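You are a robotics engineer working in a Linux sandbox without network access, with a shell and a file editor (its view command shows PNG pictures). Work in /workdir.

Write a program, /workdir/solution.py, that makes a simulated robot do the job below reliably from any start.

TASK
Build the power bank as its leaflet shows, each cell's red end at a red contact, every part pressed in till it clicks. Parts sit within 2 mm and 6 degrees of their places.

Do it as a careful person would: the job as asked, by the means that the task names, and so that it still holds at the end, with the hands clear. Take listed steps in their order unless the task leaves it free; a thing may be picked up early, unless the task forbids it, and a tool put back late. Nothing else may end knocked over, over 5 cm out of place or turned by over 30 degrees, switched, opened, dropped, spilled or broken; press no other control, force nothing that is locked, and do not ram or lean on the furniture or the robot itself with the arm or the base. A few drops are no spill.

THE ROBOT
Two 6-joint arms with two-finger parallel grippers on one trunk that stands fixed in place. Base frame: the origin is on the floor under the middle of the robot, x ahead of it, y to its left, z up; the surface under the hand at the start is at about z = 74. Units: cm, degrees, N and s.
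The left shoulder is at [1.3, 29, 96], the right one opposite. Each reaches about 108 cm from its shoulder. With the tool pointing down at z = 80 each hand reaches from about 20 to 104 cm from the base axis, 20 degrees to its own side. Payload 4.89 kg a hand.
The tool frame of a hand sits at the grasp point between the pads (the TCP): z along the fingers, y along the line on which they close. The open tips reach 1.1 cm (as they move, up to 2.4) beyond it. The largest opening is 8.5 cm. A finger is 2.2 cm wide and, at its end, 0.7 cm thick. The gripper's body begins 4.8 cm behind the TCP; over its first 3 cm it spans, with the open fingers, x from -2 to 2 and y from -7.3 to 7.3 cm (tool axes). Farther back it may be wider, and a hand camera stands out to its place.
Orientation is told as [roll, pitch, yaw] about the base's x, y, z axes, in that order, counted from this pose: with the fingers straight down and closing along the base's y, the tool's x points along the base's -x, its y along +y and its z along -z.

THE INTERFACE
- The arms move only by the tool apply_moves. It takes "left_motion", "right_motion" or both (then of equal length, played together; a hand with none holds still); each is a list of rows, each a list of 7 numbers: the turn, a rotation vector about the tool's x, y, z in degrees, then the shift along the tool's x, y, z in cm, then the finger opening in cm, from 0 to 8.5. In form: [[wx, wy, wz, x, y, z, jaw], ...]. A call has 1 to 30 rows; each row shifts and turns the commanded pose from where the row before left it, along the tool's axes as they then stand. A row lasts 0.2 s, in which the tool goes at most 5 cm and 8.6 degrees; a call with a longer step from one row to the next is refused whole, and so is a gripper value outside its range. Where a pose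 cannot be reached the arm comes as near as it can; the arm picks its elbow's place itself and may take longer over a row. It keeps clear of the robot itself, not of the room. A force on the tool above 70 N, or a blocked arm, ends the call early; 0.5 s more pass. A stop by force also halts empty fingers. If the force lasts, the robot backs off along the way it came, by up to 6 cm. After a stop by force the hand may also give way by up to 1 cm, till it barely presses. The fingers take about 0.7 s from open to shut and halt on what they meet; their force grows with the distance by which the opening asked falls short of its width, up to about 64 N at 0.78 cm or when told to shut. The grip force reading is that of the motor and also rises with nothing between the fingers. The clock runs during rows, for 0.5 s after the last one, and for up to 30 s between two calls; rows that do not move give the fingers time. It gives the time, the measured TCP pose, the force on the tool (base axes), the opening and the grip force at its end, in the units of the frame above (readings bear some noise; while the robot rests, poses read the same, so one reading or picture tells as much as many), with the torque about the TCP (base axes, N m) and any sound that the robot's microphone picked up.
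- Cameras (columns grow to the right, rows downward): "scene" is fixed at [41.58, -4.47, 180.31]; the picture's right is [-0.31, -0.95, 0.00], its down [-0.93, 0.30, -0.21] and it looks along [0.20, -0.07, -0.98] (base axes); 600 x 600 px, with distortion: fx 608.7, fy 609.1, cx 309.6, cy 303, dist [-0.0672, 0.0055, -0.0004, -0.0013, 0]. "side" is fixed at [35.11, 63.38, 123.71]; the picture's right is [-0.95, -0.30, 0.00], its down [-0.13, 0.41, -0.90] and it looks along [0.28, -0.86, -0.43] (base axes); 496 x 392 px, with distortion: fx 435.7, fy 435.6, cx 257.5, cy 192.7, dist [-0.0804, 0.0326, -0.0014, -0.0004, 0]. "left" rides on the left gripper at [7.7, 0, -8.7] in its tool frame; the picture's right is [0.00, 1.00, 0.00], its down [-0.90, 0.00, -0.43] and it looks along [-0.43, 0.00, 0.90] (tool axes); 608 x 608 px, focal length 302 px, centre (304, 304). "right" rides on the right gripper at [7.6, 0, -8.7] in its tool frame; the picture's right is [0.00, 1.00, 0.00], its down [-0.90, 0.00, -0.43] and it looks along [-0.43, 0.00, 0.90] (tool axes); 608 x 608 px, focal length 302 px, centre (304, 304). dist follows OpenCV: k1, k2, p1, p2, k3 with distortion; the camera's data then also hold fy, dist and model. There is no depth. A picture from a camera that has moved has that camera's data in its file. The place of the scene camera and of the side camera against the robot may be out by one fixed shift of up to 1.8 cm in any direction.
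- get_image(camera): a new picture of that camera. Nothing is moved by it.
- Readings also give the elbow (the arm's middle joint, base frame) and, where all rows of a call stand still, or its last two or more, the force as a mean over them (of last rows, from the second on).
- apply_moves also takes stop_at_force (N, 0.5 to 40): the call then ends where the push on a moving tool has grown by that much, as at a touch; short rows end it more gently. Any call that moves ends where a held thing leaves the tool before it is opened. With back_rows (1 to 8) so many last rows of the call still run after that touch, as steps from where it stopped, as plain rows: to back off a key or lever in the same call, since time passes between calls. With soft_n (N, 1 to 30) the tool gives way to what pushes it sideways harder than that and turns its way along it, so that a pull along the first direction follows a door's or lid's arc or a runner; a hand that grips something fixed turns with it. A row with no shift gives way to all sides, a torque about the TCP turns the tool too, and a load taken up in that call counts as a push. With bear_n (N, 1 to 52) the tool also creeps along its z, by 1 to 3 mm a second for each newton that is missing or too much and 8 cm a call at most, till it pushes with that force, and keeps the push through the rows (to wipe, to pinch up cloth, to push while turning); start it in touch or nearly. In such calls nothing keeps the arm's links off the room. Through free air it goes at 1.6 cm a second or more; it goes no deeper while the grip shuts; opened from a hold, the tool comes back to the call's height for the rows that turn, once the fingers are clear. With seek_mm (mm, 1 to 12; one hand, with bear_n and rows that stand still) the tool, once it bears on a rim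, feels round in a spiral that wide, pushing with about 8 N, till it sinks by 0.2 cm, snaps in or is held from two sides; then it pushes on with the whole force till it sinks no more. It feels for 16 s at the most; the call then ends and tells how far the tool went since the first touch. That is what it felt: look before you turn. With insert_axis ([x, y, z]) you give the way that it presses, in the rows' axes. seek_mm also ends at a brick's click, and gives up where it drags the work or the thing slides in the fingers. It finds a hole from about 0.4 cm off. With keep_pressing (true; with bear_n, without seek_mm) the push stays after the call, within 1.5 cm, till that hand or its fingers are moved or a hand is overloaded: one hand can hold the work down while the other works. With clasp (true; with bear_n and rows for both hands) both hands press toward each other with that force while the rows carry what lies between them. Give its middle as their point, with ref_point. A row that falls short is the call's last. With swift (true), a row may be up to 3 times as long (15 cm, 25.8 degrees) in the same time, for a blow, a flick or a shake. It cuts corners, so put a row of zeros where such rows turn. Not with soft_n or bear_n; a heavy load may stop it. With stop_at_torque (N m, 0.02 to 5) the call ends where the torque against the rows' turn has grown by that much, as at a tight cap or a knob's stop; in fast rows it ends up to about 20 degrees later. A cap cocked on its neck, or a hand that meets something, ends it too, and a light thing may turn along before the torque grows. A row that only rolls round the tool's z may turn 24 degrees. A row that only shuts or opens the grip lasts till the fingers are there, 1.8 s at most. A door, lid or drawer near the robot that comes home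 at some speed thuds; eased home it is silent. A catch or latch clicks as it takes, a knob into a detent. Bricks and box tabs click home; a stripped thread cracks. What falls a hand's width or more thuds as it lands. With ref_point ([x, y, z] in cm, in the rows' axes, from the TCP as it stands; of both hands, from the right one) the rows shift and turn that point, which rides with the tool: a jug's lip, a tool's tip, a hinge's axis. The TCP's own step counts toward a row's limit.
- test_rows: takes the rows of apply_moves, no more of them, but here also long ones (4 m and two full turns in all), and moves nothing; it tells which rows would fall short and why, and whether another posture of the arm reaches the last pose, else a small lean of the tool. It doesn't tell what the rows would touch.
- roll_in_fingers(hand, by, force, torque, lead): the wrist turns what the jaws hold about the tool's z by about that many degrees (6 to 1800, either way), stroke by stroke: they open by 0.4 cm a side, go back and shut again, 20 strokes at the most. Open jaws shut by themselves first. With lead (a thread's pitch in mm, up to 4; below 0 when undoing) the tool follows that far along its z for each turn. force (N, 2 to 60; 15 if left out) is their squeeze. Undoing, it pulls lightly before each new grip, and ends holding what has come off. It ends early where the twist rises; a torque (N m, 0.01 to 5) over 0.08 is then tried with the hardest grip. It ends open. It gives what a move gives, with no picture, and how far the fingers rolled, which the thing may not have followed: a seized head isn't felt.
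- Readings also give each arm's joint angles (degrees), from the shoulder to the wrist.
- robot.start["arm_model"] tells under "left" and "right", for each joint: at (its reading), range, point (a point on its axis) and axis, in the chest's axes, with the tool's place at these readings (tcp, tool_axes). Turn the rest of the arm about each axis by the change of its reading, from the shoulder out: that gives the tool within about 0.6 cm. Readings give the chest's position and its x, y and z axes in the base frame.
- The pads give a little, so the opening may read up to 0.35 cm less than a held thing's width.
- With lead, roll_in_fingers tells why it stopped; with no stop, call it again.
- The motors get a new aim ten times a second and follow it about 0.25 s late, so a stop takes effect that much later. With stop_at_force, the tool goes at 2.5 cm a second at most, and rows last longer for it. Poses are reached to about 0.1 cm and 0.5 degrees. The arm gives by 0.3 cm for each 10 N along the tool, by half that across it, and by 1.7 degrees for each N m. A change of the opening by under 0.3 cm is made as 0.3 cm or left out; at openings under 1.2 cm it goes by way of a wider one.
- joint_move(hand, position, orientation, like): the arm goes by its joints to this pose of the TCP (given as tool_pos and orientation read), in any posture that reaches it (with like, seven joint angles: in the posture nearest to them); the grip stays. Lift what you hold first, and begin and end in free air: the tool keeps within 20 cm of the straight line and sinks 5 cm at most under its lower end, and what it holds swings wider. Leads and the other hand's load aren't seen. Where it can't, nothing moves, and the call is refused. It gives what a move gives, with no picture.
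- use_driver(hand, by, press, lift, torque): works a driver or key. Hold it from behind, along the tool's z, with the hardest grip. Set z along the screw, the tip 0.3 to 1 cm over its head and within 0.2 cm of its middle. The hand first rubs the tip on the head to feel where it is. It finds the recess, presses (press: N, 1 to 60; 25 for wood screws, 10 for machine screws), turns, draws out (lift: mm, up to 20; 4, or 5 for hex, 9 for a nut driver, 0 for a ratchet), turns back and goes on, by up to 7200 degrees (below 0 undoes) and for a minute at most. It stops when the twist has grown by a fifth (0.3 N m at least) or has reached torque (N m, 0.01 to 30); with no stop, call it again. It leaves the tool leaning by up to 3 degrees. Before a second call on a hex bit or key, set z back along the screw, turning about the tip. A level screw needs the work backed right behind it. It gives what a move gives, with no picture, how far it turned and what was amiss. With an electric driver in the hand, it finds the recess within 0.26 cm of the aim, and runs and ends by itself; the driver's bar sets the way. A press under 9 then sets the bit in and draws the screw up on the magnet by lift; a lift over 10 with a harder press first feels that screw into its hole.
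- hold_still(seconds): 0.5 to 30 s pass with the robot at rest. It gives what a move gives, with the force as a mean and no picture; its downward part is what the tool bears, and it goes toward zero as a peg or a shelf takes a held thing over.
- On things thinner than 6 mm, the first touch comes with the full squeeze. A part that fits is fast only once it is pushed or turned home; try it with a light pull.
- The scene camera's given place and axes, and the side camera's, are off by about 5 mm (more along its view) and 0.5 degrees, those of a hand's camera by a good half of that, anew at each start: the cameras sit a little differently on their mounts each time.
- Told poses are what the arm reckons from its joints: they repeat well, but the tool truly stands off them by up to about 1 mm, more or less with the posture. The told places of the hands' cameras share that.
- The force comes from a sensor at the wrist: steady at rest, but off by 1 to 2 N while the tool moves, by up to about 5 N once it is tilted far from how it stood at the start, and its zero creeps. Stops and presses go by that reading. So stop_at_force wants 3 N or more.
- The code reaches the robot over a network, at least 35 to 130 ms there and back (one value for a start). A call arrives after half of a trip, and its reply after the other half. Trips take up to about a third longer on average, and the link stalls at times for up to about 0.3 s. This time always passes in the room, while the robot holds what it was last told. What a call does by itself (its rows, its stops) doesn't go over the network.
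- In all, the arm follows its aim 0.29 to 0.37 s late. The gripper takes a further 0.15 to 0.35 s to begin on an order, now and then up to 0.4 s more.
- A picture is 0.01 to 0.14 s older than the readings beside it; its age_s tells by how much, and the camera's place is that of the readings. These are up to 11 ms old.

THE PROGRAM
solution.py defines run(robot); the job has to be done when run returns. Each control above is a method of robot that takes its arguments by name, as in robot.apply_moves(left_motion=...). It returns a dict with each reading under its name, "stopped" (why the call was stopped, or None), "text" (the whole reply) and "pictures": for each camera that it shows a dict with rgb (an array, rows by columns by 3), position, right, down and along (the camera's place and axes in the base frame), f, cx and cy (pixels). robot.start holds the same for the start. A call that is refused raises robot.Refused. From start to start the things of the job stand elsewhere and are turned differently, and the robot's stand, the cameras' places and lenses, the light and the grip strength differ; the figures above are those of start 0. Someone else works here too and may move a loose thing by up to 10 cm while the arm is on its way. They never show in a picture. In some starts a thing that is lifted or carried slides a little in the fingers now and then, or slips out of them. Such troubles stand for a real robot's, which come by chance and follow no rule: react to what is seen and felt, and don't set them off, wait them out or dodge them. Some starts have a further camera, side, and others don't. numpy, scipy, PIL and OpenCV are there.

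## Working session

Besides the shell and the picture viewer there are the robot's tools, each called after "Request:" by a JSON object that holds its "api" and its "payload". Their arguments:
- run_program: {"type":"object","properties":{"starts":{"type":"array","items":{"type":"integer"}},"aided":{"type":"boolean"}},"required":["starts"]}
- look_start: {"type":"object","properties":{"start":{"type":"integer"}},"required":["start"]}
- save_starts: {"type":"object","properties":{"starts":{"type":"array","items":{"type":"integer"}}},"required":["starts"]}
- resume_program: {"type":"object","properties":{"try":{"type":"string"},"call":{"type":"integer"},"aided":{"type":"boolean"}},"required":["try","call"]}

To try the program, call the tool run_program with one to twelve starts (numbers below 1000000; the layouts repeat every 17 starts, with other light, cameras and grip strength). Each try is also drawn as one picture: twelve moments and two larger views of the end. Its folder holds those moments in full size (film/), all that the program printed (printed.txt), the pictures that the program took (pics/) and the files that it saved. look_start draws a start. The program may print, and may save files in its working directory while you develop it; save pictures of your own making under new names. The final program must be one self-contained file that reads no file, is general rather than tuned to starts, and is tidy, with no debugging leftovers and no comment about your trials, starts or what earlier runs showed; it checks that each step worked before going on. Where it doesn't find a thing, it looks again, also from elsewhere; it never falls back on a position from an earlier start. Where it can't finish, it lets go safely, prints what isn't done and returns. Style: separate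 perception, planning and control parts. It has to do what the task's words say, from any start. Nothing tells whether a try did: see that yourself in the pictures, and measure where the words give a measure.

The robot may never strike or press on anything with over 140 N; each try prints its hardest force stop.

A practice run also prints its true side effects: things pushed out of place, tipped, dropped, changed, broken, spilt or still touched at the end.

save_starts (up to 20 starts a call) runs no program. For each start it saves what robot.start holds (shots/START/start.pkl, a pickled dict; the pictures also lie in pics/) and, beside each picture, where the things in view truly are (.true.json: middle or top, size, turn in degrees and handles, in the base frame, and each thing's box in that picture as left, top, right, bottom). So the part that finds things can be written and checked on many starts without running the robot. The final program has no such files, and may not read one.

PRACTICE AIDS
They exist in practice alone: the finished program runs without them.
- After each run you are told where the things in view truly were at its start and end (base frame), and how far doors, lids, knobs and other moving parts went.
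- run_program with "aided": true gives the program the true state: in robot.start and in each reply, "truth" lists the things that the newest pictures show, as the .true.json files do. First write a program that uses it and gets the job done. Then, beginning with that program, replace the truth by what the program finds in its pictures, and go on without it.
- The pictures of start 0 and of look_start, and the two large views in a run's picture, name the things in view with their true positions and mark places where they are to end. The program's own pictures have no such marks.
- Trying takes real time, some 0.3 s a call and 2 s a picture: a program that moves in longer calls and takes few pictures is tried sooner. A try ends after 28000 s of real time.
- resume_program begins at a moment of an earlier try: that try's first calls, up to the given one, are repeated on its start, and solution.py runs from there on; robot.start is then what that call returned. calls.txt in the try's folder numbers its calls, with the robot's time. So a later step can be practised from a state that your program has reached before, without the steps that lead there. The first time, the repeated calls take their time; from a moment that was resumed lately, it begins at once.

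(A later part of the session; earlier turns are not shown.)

```bash
cd /workdir && cat mk.py && cat dev/plain.py && cat dev/p1_model.py
```

```text
"""mk.py final | mk.py dev [stop] [state.pkl] [extra.py]"""
import sys,base64,pickle
s=''.join(open(f'/workdir/dev/{n}.py').read() for n in ('p1_model','p2_perception','p3_planning','p4_control'))
a=sys.argv[1:]
if a[0]=='dev':
    st=[x for x in a if x.endswith('.pkl')]
    s+=f"\nSTOP={a[1] if len(a)>1 else 99}\nSTATE={base64.b64encode(open(st[0],'rb').read()) if st else None!r}\n"
    for x in a:
        if x.endswith('.py'): s+=open(x).read()
    s+=open('/workdir/dev/hook.py').read()
    if st: print('resume call',pickle.load(open(st[0],'rb'))['n'])
compile(s,'s','exec');open('/workdir/solution.py','w').write(s)
CAP=1900
"""Builds the power bank in the order of its leaflet.

Model       the parts' shapes, colours and seats, and the shape of the hand
Perception  finds parts by their colours and measures them by their edges
Planning    chooses the building site, viewpoints, grasps and the arm
Control     moves the arms, sets and presses each part and checks it

Lengths are in cm, angles in degrees, forces in N. A pose is a 4x4 matrix. A part's
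x axis points to the bank's port end and its z axis up. A hand's pose has its
origin at the TCP, z from the fingertips to the wrist, y along the line on which
the fingers close and x away from the camera.
"""
from collections import Counter
from dataclasses import dataclass, field, replace
from functools import lru_cache
from itertools import product

import cv2
import numpy as np
from scipy.ndimage import map_coordinates, maximum_filter1d, minimum_filter1d, uniform_filter1d
from scipy.spatial.transform import Rotation


# ======================================================================== Model

def frame(x=0.0, y=0.0, z=0.0, yaw=0.0, pitch=0.0, roll=0.0):
    pose = np.eye(4)
    pose[:3, :3] = Rotation.from_euler("xyz", [roll, pitch, yaw], degrees=True).as_matrix()
    pose[:3, 3] = x, y, z
    return pose


def twist(motion):
    """The pose of a shift followed by a rotation vector."""
    pose = np.eye(4)
    pose[:3, :3] = Rotation.from_rotvec(motion[3:6], degrees=True).as_matrix()
    pose[:3, 3] = motion[:3]
    return pose


def untwist(pose):
    return np.r_[pose[:3, 3], Rotation.from_matrix(pose[:3, :3]).as_rotvec(degrees=True)]


def inverse(pose):
    return np.linalg.inv(pose)


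def carry(pose, points):
    return np.asarray(points, float) @ pose[:3, :3].T + pose[:3, 3]


def yaw_of(pose):
    return np.degrees(np.arctan2(pose[1, 0], pose[0, 0]))


def pitch_of(pose):
    return -np.degrees(np.arcsin(np.clip(pose[2, 0], -1, 1)))


def roll_of(pose):
    return np.degrees(np.arctan2(pose[2, 1], pose[2, 2]))


def tilt_of(pose):
    return np.degrees(np.arccos(np.clip(pose[2, 2], -1, 1)))


def levelled(pose):
    return frame(*pose[:3, 3], yaw_of(pose))


def raised(pose, height):
    return frame(z=height) @ pose


def apart(a, b):
    """The horizontal distance between two poses."""
    return np.linalg.norm(a[:2, 3] - b[:2, 3])


def wrapped(angle):
    return (angle + 180) % 360 - 180


def lattice(xs, ys, zs):
    return np.stack(np.meshgrid(xs, ys, zs, indexing="ij"), -1).reshape(-1, 3).astype(float)


def oblong(x, y, half_x, half_y, z):
    return lattice((x - half_x, x + half_x), (y - half_y, y + half_y), z)


def rounded(half_x, half_y, radius, zs):
    """The corners of a box with round upright edges."""
    turn = np.radians(np.arange(0, 91, 22.5))
    arc = np.c_[half_x + radius * (np.cos(turn) - 1), half_y + radius * (np.sin(turn) - 1)]
    return np.array([[*(point * sign), z] for point in arc for sign in product((-1, 1), repeat=2)
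                     for z in np.atleast_1d(zs)])


def ring(radius, heights):
    turn = np.radians(np.arange(0, 360, 11.25))
    return np.array([[radius * np.cos(a), radius * np.sin(a), z] for a in turn for z in heights])


def barrel(radius, ends):
    return ring(radius, ends)[:, [2, 0, 1]]


def block(xs, ys, zs):
    """A box as its lowest and highest corner."""
    return np.sort(np.array([xs, ys, zs], float), axis=1).T


TABLE = 74.0

# Mixes of red, green and blue that are higher inside a patch than around it.
LIGHT, DARK = (1 / 3, 1 / 3, 1 / 3), (-1 / 3, -1 / 3, -1 / 3)
RED, GREEN, TEAL = (1, -1, 0), (-1, 1, 0), (-1, 0.5, 0.5)
YELLOW, ORANGE, NOT_TEAL = (0.5, 0.5, -1), (1, 0, -1), (1, -0.5, -0.5)


@dataclass(eq=False)
class Patch:
    """A convex body or mark whose outline can be seen; `along` keeps the edges of one axis only."""
    points: np.ndarray
    tint: tuple
    along: int = None
    weight: float = 1.0


@dataclass(eq=False)
class Skin:
    """Points on a part's surface, each with its colour and a normal as long as its share of the area."""
    points: np.ndarray
    normals: np.ndarray
    colours: np.ndarray

    def __add__(self, other):
        return Skin(*(np.concatenate(pair) for pair in zip(vars(self).values(), vars(other).values())))

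    @property
    def core(self):
        """The middle of what has the main colour."""
        return np.average(self.points, 0, np.linalg.norm(self.normals, axis=1) * (self.colours == self.colours[0]))

    @property
    def radius(self):
        return np.linalg.norm(self.points - self.core, axis=1).mean()

    def marked(self, colour, xs, ys, zs):
        low, high = block(xs, ys, zs)
        return replace(self, colours=np.where(np.all((low <= self.points) & (self.points <= high), 1), colour, self.colours))


def cuboid(colour, xs, ys, zs, pitch):
    box = block(xs, ys, zs)
    size = box[1] - box[0]
    ticks = [np.linspace(*ends, 2 * int(np.ceil(np.ptp(ends) / pitch)) + 1)[1::2] for ends in box.T]
    points, normals = [], []
    for axis, side in product(range(3), range(2)):
        face = lattice(*(box[side, k] if k == axis else ticks[k] for k in range(3)))
        points += [*face]
        normals += [np.eye(3)[axis] * (2 * side - 1) * size.prod() / size[axis] / len(face)] * len(face)
    return Skin(np.array(points), np.array(normals), np.full(len(points), colour))


def drum(colour, radius, ends, pitch, axes=(0, 1, 2)):
    """A cylinder along the last of the axes."""
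    levels = np.linspace(*ends, 2 * int(np.ceil(np.ptp(ends) / pitch)) + 1)[1::2]
    wall = ring(radius, levels).reshape(32, -1, 3)[::2].reshape(-1, 3)
    lids = np.concatenate([ring(share * radius, ends).reshape(32, 2, 3)[::4].reshape(-1, 3) for share in (0.5, 0.87)])
    normals = np.r_[wall * [1, 1, 0] * 2 * np.pi * np.ptp(ends) / len(wall),
                    np.sign(lids - np.mean(ends)) * [0, 0, 2 * np.pi * radius ** 2 / len(lids)]]
    order = np.argsort(axes)
    return Skin(np.r_[wall, lids][:, order], normals[:, order], np.full(len(normals), colour))


@dataclass(eq=False)
class Part:
    name: str
    half: tuple                 # half its length and width
    top: float                  # its highest level above its origin
    rests: tuple                # heights above the table at which its origin is looked for
    signature: list             # (colour, points that have it); the first point is the anchor
    patches: list
    walls: list = field(default_factory=list)       # boxes that hide its own marks
    body: list = field(default_factory=list)        # boxes that it fills, where its own box is too coarse
    skin: Skin = None           # for parts that can come to lie in any way; it begins with the main colour
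    turns: tuple = (0,)         # yaws under which it is the same part
    tip_level: float = 0.3      # level of the fingertips on it in a grasp
    grip_shift: float = 0.0     # place of the fingers along it in a grasp
    squeeze: float = 0.35
    margin: float = 1.2         # how much wider than it the fingers open
    foot: tuple = None          # a grasp from the side that leaves its head free: fingertips' depth, level and width
    bottom: float = 0.0

    @property
    def width(self):
        return 2 * self.half[1]

    @property
    def is_shell(self):
        return self.half[0] > 5

    @property
    def surface(self):
        return (self.skin or cuboid("any", *self.box().T, 0.4)).points

    def middle(self, pose):
        return carry(pose, self.box().mean(0))

    def box(self, grow=0.0):
        x, y = self.half[0] + grow, self.half[1] + grow
        return block((-x, x), (-y, y), (self.bottom - grow, self.top + grow))


BAY_Y, BAY_X = 1.11, (-5.76, 1.35)
CELL_SLANT = 4.0        # a cell that slants more than this has an end on a wall of its bay


def shell(name, floor, rim, tone, marks, fittings, **grasp):
    """A shell with four bays, their marks at the level `floor`, and its rim at the level `rim`."""
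    plus, minus, dividers = (-3.32, 3.79), (-8.12, -1.015), ((-2.29, -2.03), (4.81, 5.01))
    patches = [Patch(lattice((9.11, 9.3), (-2, 2), rim), LIGHT, 1),
               Patch(lattice((-9.3, -9.11), (-2, 2), rim), LIGHT, 1),
               Patch(lattice((-8.8, -2.5), (-0.1, 0.1), rim), LIGHT, 0),
               Patch(lattice((-1.8, 4.6), (-0.1, 0.1), rim), LIGHT, 0)]
    patches += [Patch(lattice(xs, (-2, 2), rim + 0.29), LIGHT, 1) for xs in dividers]
    walls = [block(xs, (-2.12, 2.12), (0, rim + 0.28)) for xs in dividers]
    walls += [block((-9.1, 4.8), (-0.1, 0.1), (0, rim - 0.01)), block((-9.3, 9.3), (-2.55, 2.55), (0, floor - 0.02))]
    for side in (-1, 1):
        y = side * BAY_Y
        patches += [Patch(lattice((-7.5, 4.7), (side * 2.12, side * 2.55), rim), LIGHT, 0),
                    Patch(lattice((6.2, 8.8), (side * 2.36, side * 2.55), rim), LIGHT, 0)]
        patches += [Patch(oblong(x, y, 0.115, 0.44, floor), DARK, weight=2) for x in minus]
        for x in plus:
            patches += [Patch(oblong(x, y, 0.115, 0.44, floor), RED, weight=2),
                        Patch(oblong(x, y, 0.44, 0.115, floor), RED, weight=2)]
        walls += [block((-9.3, 9.3), (side * 2.12, side * 2.55), (0, rim - 0.01)),
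                  block((side * 9.11, side * 9.3), (-2.55, 2.55), (0, rim - 0.01))]
        tabs = [(xs, (side * 2.12, side * 2.33)) for xs in ((5.15, 6.05), (-8.5, -7.6))]
        walls += [block(xs, ys, (0, rim + 0.28)) for xs, ys in [*tabs, ((side * 8.87, side * 9.09), (-0.6, 0.6))]]
    floors = lattice((-6.5, -4.6, 0.5, 2.5), (-BAY_Y, BAY_Y), floor)
    signature = [("reddish", lattice(plus[1], (BAY_Y, -BAY_Y), floor)),
                 ("reddish", lattice(plus[0], (BAY_Y, -BAY_Y), floor)),
                 ("plain", floors), (tone, floors)]
    return Part(name, (9.3, 2.55), rim + 0.3, (0.0,), signature, patches + marks, walls + fittings, margin=1.8, **grasp)


WHITE = shell("white bottom shell", 0.26, 1.2, "whitish", [], [], tip_level=0.45)

FUSE_X, FUSE_Y = 5.5, 0.9
GREY = shell("grey middle shell", 1.17, 2.08, "greyish",
             [Patch(oblong(FUSE_X, y, 0.075, 0.57, 1.94), DARK, weight=3) for y in (-FUSE_Y, FUSE_Y)],
             [block((5.1, 5.9), (-1.67, 1.67), (0, 1.92))], tip_level=0.9)

CELL = Part(
    "cell", (3.25, 0.92), 0.92, (0.92, 1.4),
    [("red", lattice((2.7, 2.45, 2.95), (0, -0.4, 0.4), 0.75)),
     ("green", lattice((-2.8, -1.6, -0.4, 0.8, 1.7), (-0.45, 0, 0.45), 0.75)),
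     ("green", lattice((-2.8, -2.2), (-0.45, 0, 0.45), 0.75)),
     ("green", lattice((1.0, 1.7), (-0.45, 0, 0.45), 0.75))],
    [Patch(np.r_[barrel(0.91, (-3.15, 2.27)), barrel(0.84, [-3.22])], GREEN),
     Patch(np.r_[barrel(0.91, (2.27, 3.13)), barrel(0.84, [3.2])], RED)],
    [block((-3.1, 3.1), (-y, y), (-z, z)) for y, z in ((0.8, 0.4), (0.4, 0.8), (0.63, 0.63))],
    skin=drum("green", 0.91, (-3.2, 2.27), 0.7, (1, 2, 0)) + drum("red", 0.91, (2.27, 3.2), 0.35, (1, 2, 0)),
    tip_level=-0.28, squeeze=0.4, margin=1.1, bottom=-0.92)

TORCH = Part(
    "torch module", (1.4, 1.1), 0.9, (1.3, 0.3),
    [("yellow", lattice(1.07, (0, -0.55, 0.55), 0.9)),
     ("light", lattice((-0.8, -0.4, 0.0), (-0.5, 0, 0.5), 0.9)),
     ("not yellow", lattice((-0.8, -0.2, 2.0), (-0.5, 0.5), 0.9)),
     ("not green", lattice((-0.8, 0.5), (-0.5, 0.5), 0.9))],
    [Patch(lattice((-1.12, 0.32), (-0.82, 0.82), 0.9), LIGHT),
     Patch(lattice((0.75, 1.39), (-0.92, 0.92), 0.9), YELLOW)],
    skin=cuboid("black", (-1.4, 1.4), (-1.1, 1.1), (0, 0.9), 0.35).marked("white", (-1.12, 0.32), (-0.82, 0.82), (0.89, 1))
    .marked("yellow", (0.75, 1.39), (-0.92, 0.92), (0.89, 1)).marked("yellow", (1.39, 2), (-0.7, 0.7), (0.1, 0.8)),
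    tip_level=0.45)

BOARD = Part(
    "control board", (1.35, 2.0), 1.1, (1.3, 0.3),
    [("green", np.r_[lattice(-1.05, (0, -1.6, -0.8), 0.78), lattice((-0.3, 0.5), (-1.6, 0.35), 0.78)]),
     ("not green", lattice((-0.35, 0.35), (-0.85, -0.35), 0.78)),
     ("not green", np.r_[lattice((-2.0, 2.0), (-1, 1), 0.78), lattice(0, (-2.6, 2.6), 0.78)]),
     ("dark", lattice((-0.35, 0.35), (-0.85, -0.35), 0.78)),
     ("yellowish", lattice(1.09, (-1.0, -0.6, -0.2), 0.78))],
    [Patch(rounded(1.35, 2.0, 0.1, (0.65, 0.78)), GREEN),
     Patch(lattice((-0.75, 0.75), (-1.2, 0.0), 0.78), RED),
     Patch(lattice((0.98, 1.2), (-1.32, 0.1), 0.78), ORANGE)],
    body=[block((-1.35, 1.35), (-2, 2), (0, 0.78)), block((-0.35, 0.35), (1.18, 1.88), (0, 1.1))],
    skin=(cuboid("green", (-1.35, 1.35), (-2, 2), (0.65, 0.78), 0.35).marked("dark", (-0.75, 0.75), (-1.2, 0), (0.77, 1))
          .marked("yellowish", (0.98, 1.3), (-1.32, 0.1), (0.77, 1)).marked("any", (-0.8, 1.3), (0.5, 1.9), (0.77, 1))
          .marked("any", (-1.3, -0.1), (-1.9, 1.9), (0, 0.66)).marked("any", (-0.1, 1.3), (-1.8, -0.3), (0, 0.66))
          .marked("not green", (0.6, 1.3), (0.5, 1.4), (0, 0.66))
          + cuboid("dark", (-1.25, -0.35), (-1.75, 1.75), (0, 0.65), 0.4).marked("any", (-1.24, 0), (-2, 2), (0.01, 1))
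          + cuboid("not green", (0.1, 1.35), (-1.7, -0.45), (0.05, 0.65), 0.4).marked("any", (0, 2), (-2, 0), (0.06, 1))),
    tip_level=0.42)

FUSE = Part(
    "fuse", (0.2, 0.55), 1.6, (0.6,),
    [("red", lattice(0, (0, -0.3, 0.3), (1.4, 1.55))),
     ("not red", np.r_[lattice((-0.95, 0.95), (-0.4, 0.4), 1.3), lattice(0, (-1.2, 1.2), 1.3)]),
     ("not green", ring(1.5, [1.3])[::4])],
    [Patch(lattice((-0.2, 0.2), (-0.55, 0.55), (0.8, 1.6)), RED)],
    skin=(cuboid("red", (-0.2, 0.2), (-0.55, 0.55), (0.8, 1.6), 0.16)
          + cuboid("metal", (-0.03, 0.03), (-0.53, 0.53), (0, 0.8), 0.2).marked("any", (-1, 1), (-0.2, 0.2), (0, 1))),
    turns=(0, 180), tip_level=1.22, grip_shift=0.65, squeeze=1.1, foot=(0.15, 0, 1.1))

DISPLAY = Part(
    "display", (1.1, 0.9), 0.9, (1.3, 0.3),
    [("green", lattice(0.65, (-0.05, -0.3, 0.2), 0.9)),
     ("not green", np.r_[lattice((-0.5, 0.0, 1.05), (-0.4, 0.4), 0.9), lattice(0.65, (-0.8, 0.8), 0.9)]),
     ("not green", lattice((-0.9, 0.1, 1.05), (-0.75, 0.75), 0.9)),
     ("dim", lattice((-0.75, -0.35, 0.05), (-0.55, 0, 0.55), 0.9))],
    [Patch(lattice((-0.99, 0.99), (-0.79, 0.79), 0.9), DARK),
     Patch(lattice((0.47, 0.84), (-0.5, 0.4), 0.9), GREEN)],
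    skin=sum((cuboid("white", xs, ys, (0.89, 0.9), 0.4) for side in (-1, 1)
              for xs, ys in (((-1.1, 1.1), (0.79 * side, 0.9 * side)), ((0.99 * side, 1.1 * side), (-0.8, 0.8)))),
             cuboid("white", (-1.1, 1.1), (-0.9, 0.9), (0, 0.9), 0.28).marked("black", (-1, 1), (-0.8, 0.8), (0.89, 1))
             .marked("green", (0.47, 0.84), (-0.5, 0.4), (0.89, 1)).marked("any", (-0.8, 0.3), (-0.55, 0.55), (0.89, 1))),
    tip_level=0.5)

PORT_X, WINDOW_Y, BUTTON_Y = 7.52, -0.6, 1.5
COVER = Part(
    "top cover", (9.3, 2.55), 1.3, (0.0,),
    [("teal", np.r_[lattice(-8.4, (0, -1.8, 1.8), 1.3), lattice((-4, 0, 5.3), (-1.9, 1.9), 1.3)]),
     ("teal", lattice((6.6, 8.5), 1.9, 1.3)),
     ("not teal", lattice((7.0, 8.0), (-1.1, -0.1), 1.3)),
     ("not teal", np.r_[lattice(-10.5, (-1, 1), 1.3), lattice((-7, 7), (-3.8, 3.8), 0.6)])],
    [Patch(rounded(9.29, 2.54, 0.6, 1.28), TEAL),
     Patch(oblong(PORT_X, WINDOW_Y, 1.36, 1.16, 1.3), NOT_TEAL, weight=2),
     Patch(oblong(PORT_X, BUTTON_Y, 0.275, 0.275, 1.3), NOT_TEAL, weight=2)],
    tip_level=0.4, margin=1.8)

PANE = Part(
    "window pane", (1.35, 1.15), 0.3, (1.3, 0.3),
    [("smoked", lattice((0, -0.95, 0.95), (0, -0.75, 0.75), 0.3)),
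     ("pale", np.r_[lattice((-2.4, 2.4), (-0.8, 0.8), 0.3), lattice((-1, 1), (-2.2, 2.2), 0.3)])],
    [Patch(lattice((-1.35, 1.35), (-1.15, 1.15), 0.3), DARK)],
    skin=cuboid("shaded", (-1.35, 1.35), (-1.15, 1.15), (0, 0.3), 0.3), turns=(0, 180), tip_level=-0.06)

STEM = 0.6
BUTTON = Part(
    "power button", (0.6, 0.6), 1.2, (0.0, 0.5),
    [("orange", lattice((0, -0.25, 0.25), (0, -0.25, 0.25), 1.1)),
     ("not orange", ring(1.3, [0.9])[::4])],
    [Patch(np.r_[ring(0.59, (STEM, 1.1)), ring(0.52, [1.2])], ORANGE)],
    skin=drum("orange", 0.6, (STEM, 1.2), 0.15) + drum("orange", 0.25, (0, STEM - 0.01), 0.1),
    turns=tuple(range(0, 360, 30)), tip_level=0.75, foot=(0.35, -0.62, 0.5))


@dataclass(eq=False)
class Step:
    part: Part
    seat: np.ndarray            # the part's pose in the frame of the bottom shell
    release: float              # how far above its seat the fingers let go of it
    face: float                 # level of the face that is pressed, above its origin
    spots: tuple = (0.0,)       # places along it where it is pressed, in turn
    force: float = 45           # how hard it is pressed at first


def cell_steps(level):
    return [Step(CELL, frame(x, y, level), 1.1, 0.92, force=22) for x in BAY_X[::-1] for y in (-BAY_Y, BAY_Y)]


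LEAFLET = [*cell_steps(1.18),
           Step(TORCH, frame(7.31, 0, 0.29), 0.2, 0.9),
           Step(GREY, frame(z=1.2), 0.3, 2.08, (1.0, 3.2, -5.5, 0.0)),
           *cell_steps(3.28),
           Step(BOARD, frame(PORT_X, 0, 2.37), 0.55, 0.78),
           Step(FUSE, frame(FUSE_X, -FUSE_Y, 2.42), 0.0, 1.6, (0.65,)),
           Step(FUSE, frame(FUSE_X, FUSE_Y, 2.42), 0.0, 1.6, (0.65,)),
           Step(DISPLAY, frame(PORT_X, WINDOW_Y, 3.15), 0.15, 0.9),
           Step(COVER, frame(z=3.28), 0.35, 1.3, (0.0, 4.5, -6.0, 2.0)),
           Step(PANE, frame(PORT_X, WINDOW_Y, 4.28), 0.44, 0.3),
           Step(BUTTON, frame(PORT_X, BUTTON_Y, 4.03), 0.25, 1.2)]


def filled(host, places):
    """A shell as it looks with cells at these places."""
    if not len(places):
        return host
    caps, wraps = (np.concatenate([points + place for place in places]) for _, points in CELL.signature[:2])
    marks = np.concatenate([points for _, points in host.signature[:2]])
    bare = [mark for mark in marks if np.abs(places[:, :2] + [2.4, 0] - mark[:2]).sum(1).min() > 0.5]
    signature = [("red", caps), ("green", wraps)] + ([("reddish", np.array(bare))] if bare else [])
    patches = [replace(patch, points=patch.points + place, weight=0.3) for place in places for patch in CELL.patches]
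    walls = [wall + place for place in places for wall in CELL.walls]
    return replace(host, signature=signature, patches=host.patches + patches, walls=host.walls + walls,
                   top=places[0, 2] + CELL.top)


CAMERA = (-7.7, 0, 8.7)     # about where the camera is on a hand


def fingertip(opening):
    """How far the fingertips reach beyond the TCP."""
    return float(np.interp(opening, [0, 2, 3.5, 5, 6.8, 8.5], [2.33, 2.35, 2.26, 2.05, 1.63, 1.02]))


def hand_blocks(opening):
    """Boxes around the fingers, their links and the gripper's body, in the hand's frame."""
    gap, tip = opening / 2, -fingertip(opening) - 0.05
    blocks = [block((-2.3, 2.3), (-7.9, 7.9), (4.1, 9))]
    for side in (-1, 1):
        blocks += [block((-1.1, 1.1), (side * gap, side * (gap + 0.7)), (tip, 5)),
                   block((-1.4, 1.4), (side * (gap + 0.1), side * (gap + 1.5)), (tip + 1.6, 5)),
                   block((-1.9, 1.9), (side * (gap + 0.1), side * (gap + 4.9)), (tip + 3.7, 5))]
    return blocks
```

```bash
cd /workdir && sed -n 1,400p dev/p4_control.py
```

```text
# ====================================================================== Control

class Setback(Exception):
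    """Something did not go as meant; the step may be tried again."""


class Arm:
    """One arm with its gripper and camera."""
    TOOL_AXES = np.array([-1, 1, -1])

    def __init__(self, robot, side, room):
        self.robot, self.side, self.room = robot, side, room
        self.reach, self.eye = Reach(robot.start, side, room), Eye()
        self.load = self.grip = None        # the held part and its pose in the hand
        self.gap = 0.0                      # the opening as it read when the part was taken
        self.clicked = False
        self.note(robot.start)
        self.aim, self.jaw = self.pose, min(8.5, self.opening)

    def note(self, reply):
        roll, pitch, yaw = reply[f"{self.side}_orientation"]
        self.pose = frame(*reply[f"{self.side}_tool_pos"], yaw, pitch, roll)
        self.opening, self.squeeze = reply[f"{self.side}_gripper_width"], reply[f"{self.side}_grip_force"]
        self.force = np.array(reply[f"{self.side}_force"])
        self.listen(reply)

    def listen(self, reply):
        self.clicked |= "snap" in str(reply.get("heard"))

    @property
    def has_lost(self):
        return self.load and (self.squeeze < 3 or abs(self.opening - self.gap) > 0.35)

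    def play(self, poses, **options):
        """Leads the hand through these poses, one row each."""
        for first in range(0, len(poses), 30):
            chunk = [self.aim, *poses[first:first + 30]]
            motions = [untwist(inverse(before) @ after) for before, after in zip(chunk, chunk[1:])]
            rows = [np.r_[motion[3:] * self.TOOL_AXES, motion[:3] * self.TOOL_AXES, self.jaw].tolist()
                    for motion in motions]
            reply = self.robot.apply_moves(**{f"{self.side}_motion": rows}, **options)
            self.note(reply)
            self.aim = self.pose if reply["stopped"] else chunk[-1]
            if reply["stopped"]:
                raise Setback(f"the {self.side} arm stopped: {reply['stopped']}")

    def move(self, *corners, stride=4.5, **options):
        """Moves along straight lines through free air and comes to rest."""
        poses = [self.aim]
        for corner in corners:
            if np.abs(corner - poses[-1]).max() > 1e-3:
                poses += self.reach.between(poses[-1], corner, stride)
        self.play([*poses[1:], corners[-1]], **options)
        lag = untwist(inverse(self.aim) @ self.pose)
        miss = np.linalg.norm(lag[:3])
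        self.aim = self.aim @ twist(lag * (1 if miss > 0.15 else 0.2))
        if miss > 1:
            raise Setback(f"the {self.side} arm fell short of its way")
        if self.has_lost:
            raise Setback(f"the {self.load.name} has left the fingers")

    def travel(self, goal, level):
        """Goes to a pose with the fingers and the load above this level on the way.

        A shell is carried higher over the table, since its clips catch parts that it passes closely.
        """
        points = hand_points(self.jaw)
        if self.load:
            points = np.r_[points, carry(self.grip, lattice(*self.load.box().T))]
            level += 4 * (self.load.is_shell and apart(self.aim, goal) > 3)
        self.move(*self.reach.route(self.aim, goal, level, points), stride=3.0 if self.load else 4.5)

    def settle(self, goal, tolerance):
        """Moves to a pose, within this tolerance along its x and y; joints that stick are freed by a small sway."""
        self.move(goal)
        for turn in range(8):
            if np.linalg.norm(carry(inverse(goal), self.pose[:3, 3])[:2] / tolerance) < 1:
                return
            sway = frame(0.15 * np.cos(2.4 * turn), 0.15 * np.sin(2.4 * turn), 0.15) @ goal
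            self.move(sway, goal)

    def bear_down(self, goal, limit, stride=0.3, up=np.array([0, 0, 1])):
        """Sinks toward a pose in short steps until it is there, something clicks or it pushes with this force.

        Returns how far above the pose it has stopped.
        """
        idle, clicked = self.force, self.clicked
        for _ in range(30):
            way = (goal - self.pose)[:3, 3]
            height, force = -way @ up, (self.force - idle) @ up
            if height < 0.05 or force > limit or self.clicked != clicked:
                break
            drift = (way + height * up) * (0.7 if force > 4 else 0)
            self.play([frame(*drift - min(stride, height) * up) @ self.aim])
        return (self.pose - goal)[:3, 3] @ up

    def set_jaw(self, opening):
        self.jaw = float(np.clip(opening, 0, 8.5))
        self.play([self.aim] * 3)

    def seize(self, part, pose, hand, width, grazes, doubt=0.4):
        """Brings the open fingers to a pose at a part and shuts them on this width, which may be off by `doubt`."""
        self.move(hand @ frame(z=0.9), hand @ frame(z=0.45 * grazes), stop_at_force=8)
        if grazes and self.bear_down(hand @ frame(z=-0.15), 2.5, 0.15, hand[:3, 2]) > 0.5:
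            raise Setback(f"something is in the way of the fingers at the {part.name}")
        self.set_jaw(width - part.squeeze)
        while self.squeeze < 8 and self.jaw > max(0, width - doubt - 0.1):
            self.set_jaw(self.jaw - 0.35)
        if self.squeeze < 4 or abs(self.opening - width + 0.1) > doubt or self.opening < min(0.2, width - 0.25):
            self.set_jaw(max(width, self.opening) + 0.5)
            raise Setback(f"the fingers did not close on the {part.name}")
        x, _, z = carry(inverse(self.pose), hand[:3, 3])
        self.load, self.grip, self.gap = part, frame(x, 0, z) @ inverse(hand) @ pose, self.opening

    def let_go(self, play=0.4):
        """Opens the fingers a little; returns where the part was."""
        pose, self.load, self.grip = self.pose @ self.grip, None, None
        self.set_jaw(self.gap + 0.003 * self.squeeze + play)
        return pose

    def look(self):
        reply = self.robot.get_image(camera=self.side)
        self.listen(reply)
        load = [(self.pose @ self.grip, self.load.box(0.15))] if self.load else []
        opening = self.gap + 0.25 if self.load else self.opening
        return View(reply["pictures"][self.side], self.eye, self.pose, opening, self.room.table, load)


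class Builder:
    """Works through the leaflet."""
    ATTEMPTS = 20
    SITE, SIDING = (45, -10), (54, -10)     # about where the bank is built and where parts are laid aside

    def __init__(self, robot):
        self.scene = Scene()
        self.arms = [Arm(robot, side, self.scene.room) for side in ("right", "left")]
        self.surveys = 0
        self.begin(None)

    def begin(self, step):
        self.step = step
        self.tried = []                     # poses at which the hand failed to get the part
        self.presses = 0                    # odd while the last thing tried with the part was to press it
        self.wedged = False                 # the part may sit too tight to be lifted out
        for arm in self.arms:
            arm.clicked = False

    def build(self):
        self.persist(self.lay_out_shell)
        for arm in self.arms:
            self.persist(self.calibrate, arm)
        while len(self.scene.done) < len(LEAFLET):
            self.begin(next(step for step in LEAFLET if step not in self.scene.done))
            self.persist(self.fit)

    def persist(self, action, *arguments):
        for _ in range(self.ATTEMPTS):
            try:
                return action(*arguments)
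            except Setback as setback:
                print(f"Setback: {setback}")
                self.recover()
        raise Setback("too many setbacks")

    @property
    def headroom(self):
        """The level above which a hand and its load are clear of everything on the table."""
        scene = self.scene
        return scene.room.table + max(LOOSE_TOP, scene.height()) + (0.7 if scene.stray is None else 3.5)

    @property
    def clicked(self):
        return any(arm.clicked for arm in self.arms)

    @property
    def by_turn(self):
        """The arms, the working one first."""
        return sorted(self.arms, key=lambda arm: arm is not self.arm)

    def use(self, arm):
        if arm is not self.arm:
            self.park(self.arm)
            self.arm = arm

    def park(self, arm):
        arm.travel(arm.reach.park, self.headroom + 5)

    # ------------------------------------------------------------ finding

    def survey(self):
        """Looks over the whole table with both hands and lists the loose parts."""
        scene, views = self.scene, []
        for arm in self.by_turn:
            for pose in survey_views(arm.side, scene.room.table, self.surveys):
                arm.travel(pose, self.headroom + 5)
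                views.append(arm.look())
            self.park(arm)
        if not self.surveys:
            scene.room.chart(views)
        self.surveys += 1
        if scene.bank is not None:
            self.spot_bank(views)
        found = inventory(views, scene.wanted(), scene.room, scene.bank_solids(0.5))
        scene.loose = {part: [pose for _, pose in results] for part, results in found.items()}
        for part, pose in scene.loose_parts():
            if part.is_shell:
                scene.room.mark(pose, part.box(1.5), bare=True)

    def spot_bank(self, views):
        """Looks for the bank anywhere in these views; it is unlikely to have been turned right round."""
        host, place = self.scene.host()
        results = [(quality * (1 if pose[:3, 0] @ self.scene.bank[:3, 0] > 0 else 0.45), pose)
                   for view in views for quality, pose in sight(view, host, self.scene.room, view.load, 3)]
        quality, pose = max(results, key=lambda result: result[0], default=(0, None))
        if quality > 0.3:
            self.scene.bank = levelled(pose) @ inverse(place)
        return quality > 0.3

    def find_bank(self):
        """Looks for the bank around where it was; from higher up if the hand is empty."""
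        arm, bank = self.arm, self.scene.bank
        for x, y in ((3, 0), (3, 8), (3, -8), (12, 6), (-6, -6)):
            if arm.load:
                pose = frame(*carry(bank, (x, y, 0))[:2] - arm.pose[:2, 3]) @ arm.pose
            else:
                pose = bank @ frame(x, y, 20)
            if arm.reach.allows(pose):
                arm.travel(pose, self.headroom)
                if self.spot_bank([arm.look()]):
                    return
        raise Setback("the bank is not to be seen")

    def measure_bank(self, views, solids=(), shifts=(0.3, 1.0), least=0.63):
        """Measures the bank in these views; tells whether they show it about where it was."""
        host, place = self.scene.host()
        fits = [follow(host, self.scene.bank @ place, views, STANDING, lambda view: [*view.load, *solids], shift, 4 * shift)
                for shift in shifts]
        pose, support = max(fits, key=lambda fit: np.mean(fit[1]))
        if min(support) > least:
            self.scene.bank = levelled(pose) @ inverse(place)
        return min(support) > least

    def calibrate(self, arm):
        """Finds how a hand's camera is mounted, from views of the bottom shell."""
        self.use(arm)
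        self.find_bank()
        poses, views = calibration_views(self.scene.bank), []
        for pose in filter(arm.reach.allows, poses):
            arm.travel(pose, self.headroom)
            views.append(arm.look())
        pose = align_eye(views, self.scene.bank)
        if pose is None:
            raise Setback("the views of the bottom shell disagree")
        self.scene.bank = pose

    # ------------------------------------------------------------ taking

    def take(self, part, seat):
        """Gets a part of this kind into a hand, ready for this seat, unless it is found lying in a seat."""
        scene = self.scene
        searches = [None, *search_places(scene.room.table, scene.bank, self.arm.pose), None]
        for _ in range(35):
            if scene.stray is not None:
                if self.retrieve(part, seat):
                    return
            elif self.arm.load:
                return
            elif scene.loose.get(part):
                self.pick(part, seat)
            elif not searches:
                break
            else:
                scene.stray = searches.pop(0)
                if scene.stray is None:
                    self.survey()
        raise Setback(f"no {part.name} is to be had")

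    def pick(self, part, seat):
        """Goes for the loose part, with the arm and the grasp, that makes the least work."""
        scene, options = self.scene, []
        for rough in scene.loose[part][:scene.wanted()[part]]:
            relief = scene.relief(but=rough)
            grasps = [(arm, plan_grasp(arm.reach, arm.pose, part, rough, seat, relief)) for arm in self.arms]
            options += [(grasp.cost + (arm is not self.arm) + apart(rough, seat) / 8, arm, rough, grasp)
                        for arm, grasp in grasps if grasp]
        if options:
            _, arm, rough, grasp = min(options, key=lambda option: option[0])
            self.use(arm)
            arm.jaw = grasp.opening
            sighting = self.inspect(part, rough, grasp.pose @ grasp.hand)
            if sighting:
                self.approach(part, *sighting, seat)
        elif scene.room.by_the_wall(scene.loose[part][0]):
            self.draw_from_wall(part)
        else:
            scene.stray = scene.loose[part].pop(0)

    def inspect(self, part, rough, hand):
        """Looks down on a loose part and notes where it is; returns the view and its pose, or None."""
        scene, arm = self.scene, self.arm
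        level = max(rough[2, 3] + part.top, scene.room.table + LOOSE_TOP) + 1.5
        if scene.bank is not None and apart(rough, scene.bank) < 22:
            level = max(level, self.headroom + 0.5)
        pose = top_view(arm.reach, part, hand, level)
        for rise in (0, 10):
            arm.travel(raised(pose, rise), self.headroom + 1)
            view = arm.look()
            results = [(quality - apart(found, rough) / 20, found)
                       for quality, found in sight(view, part, scene.room, scene.bank_solids(0.3)) if quality > 0.3]
            if results:
                found = max(results, key=lambda result: result[0])[1]
                scene.revise(part, rough, found)
                turn = wrapped((yaw_of(found) - yaw_of(rough)) * len(part.turns)) / len(part.turns)
                return (view, found) if apart(found, rough) < 2 and abs(turn) < 25 else None
        scene.revise(part, rough)
        return None

    def approach(self, part, first_view, rough, seat):
        """Measures a loose part from just above it and takes it if it is still there."""
        scene, arm = self.scene, self.arm
        grasp = plan_grasp(arm.reach, arm.pose, part, rough, seat, scene.relief(but=rough))
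        if not grasp:
            return
        arm.jaw = grasp.opening
        arm.travel(raised(grasp.pose @ grasp.hand, part.top - part.tip_level + 1.6), arm.pose[2, 3] - 3)
        if part is WHITE:
            align_eye([first_view], grasp.pose)
        views = [first_view, arm.look()]
        pose, support = follow(part, grasp.pose, views, LYING, turn=3)
        pose = scene.stray = at_rest(part, pose, views, scene.room.table)
        scene.revise(part, rough)
        if min(support) > 0.4 and tilt_of(pose) < 8:
            self.lift(part, pose, pose @ grasp.hand, part.width, grasp.grazes or part is PANE and pose[2, 3] < scene.room.table + 0.8)
            scene.stray = None

    def lift(self, part, pose, hand, width, grazes, doubt=0.4):
        arm = self.arm
        self.tried.append(hand)
        arm.seize(part, pose, hand, width, grazes, doubt)
        arm.move(raised(hand, 1.5), stride=0.8)
        in_bank = not part.is_shell and distance_to(self.scene.bank_solids(), [part.middle(pose)]) < 0.3
        if in_bank and not self.measure_bank([arm.look()], least=0.45):
            arm.move(hand, stride=0.5)
            arm.let_go(1.0)
            self.wedged = True
            raise Setback(f"the bank comes up with the {part.name}")
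        self.tried.pop()

    def draw_from_wall(self, part):
        """Pulls a part that lies too near the wall for any grasp out into the open."""
        scene, arm = self.scene, self.arms[0]
        self.use(arm)
        rough = scene.loose[part][0]
        plan = plan_drag(arm.reach, part, rough)
        if not plan:
            scene.revise(part, rough)
            return
        arm.jaw = 8
        arm.travel(raised(plan[1], 12), self.headroom + 2)
        pose, (support,) = follow(part, rough, [arm.look()], FLAT, shift=1.5, turn=6)
        plan = plan_drag(arm.reach, part, pose)
        if support < 0.4 or not plan:
            scene.revise(part, rough)
            return
        arm.jaw, hook, drawn = plan
        arm.move(raised(hook, 4))
        arm.move(hook, stop_at_force=10)
        arm.move(drawn, stride=0.7)
        arm.move(frame(y=-1, z=6) @ drawn)
        scene.revise(part, rough, frame(y=apart(hook, drawn) - 1) @ pose)

    def measure_load(self, view):
        """Measures where the held part sits between the fingers."""
        arm = self.arm
        if arm.load is not PANE:
            pose, (support,) = follow(arm.load, view.hand @ arm.grip, [view], HELD, shift=0.6, turn=0)
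            if support < 0.4:
                self.scene.stray = pose
                raise Setback(f"the {arm.load.name} is not where it was in the fingers")
            arm.grip = inverse(view.hand) @ pose
            view.load = [(pose, arm.load.box(0.15))]

    # ------------------------------------------------------------ getting back a stray part

    def retrieve(self, part, seat):
        """Takes the stray part for its seat, or else lays it down more handily; tells whether it lies in a seat."""
        scene = self.scene
        if self.arm.load:
            self.lay_aside(0)
        pose, views = self.examine(part)
        scene.stray = pose
        if pose is None:
            return False
        scene.bank_under(part, pose)
        step = scene.seat_under(part, pose)
        if step and self.presses % 2 == 0:
            self.step = step
```

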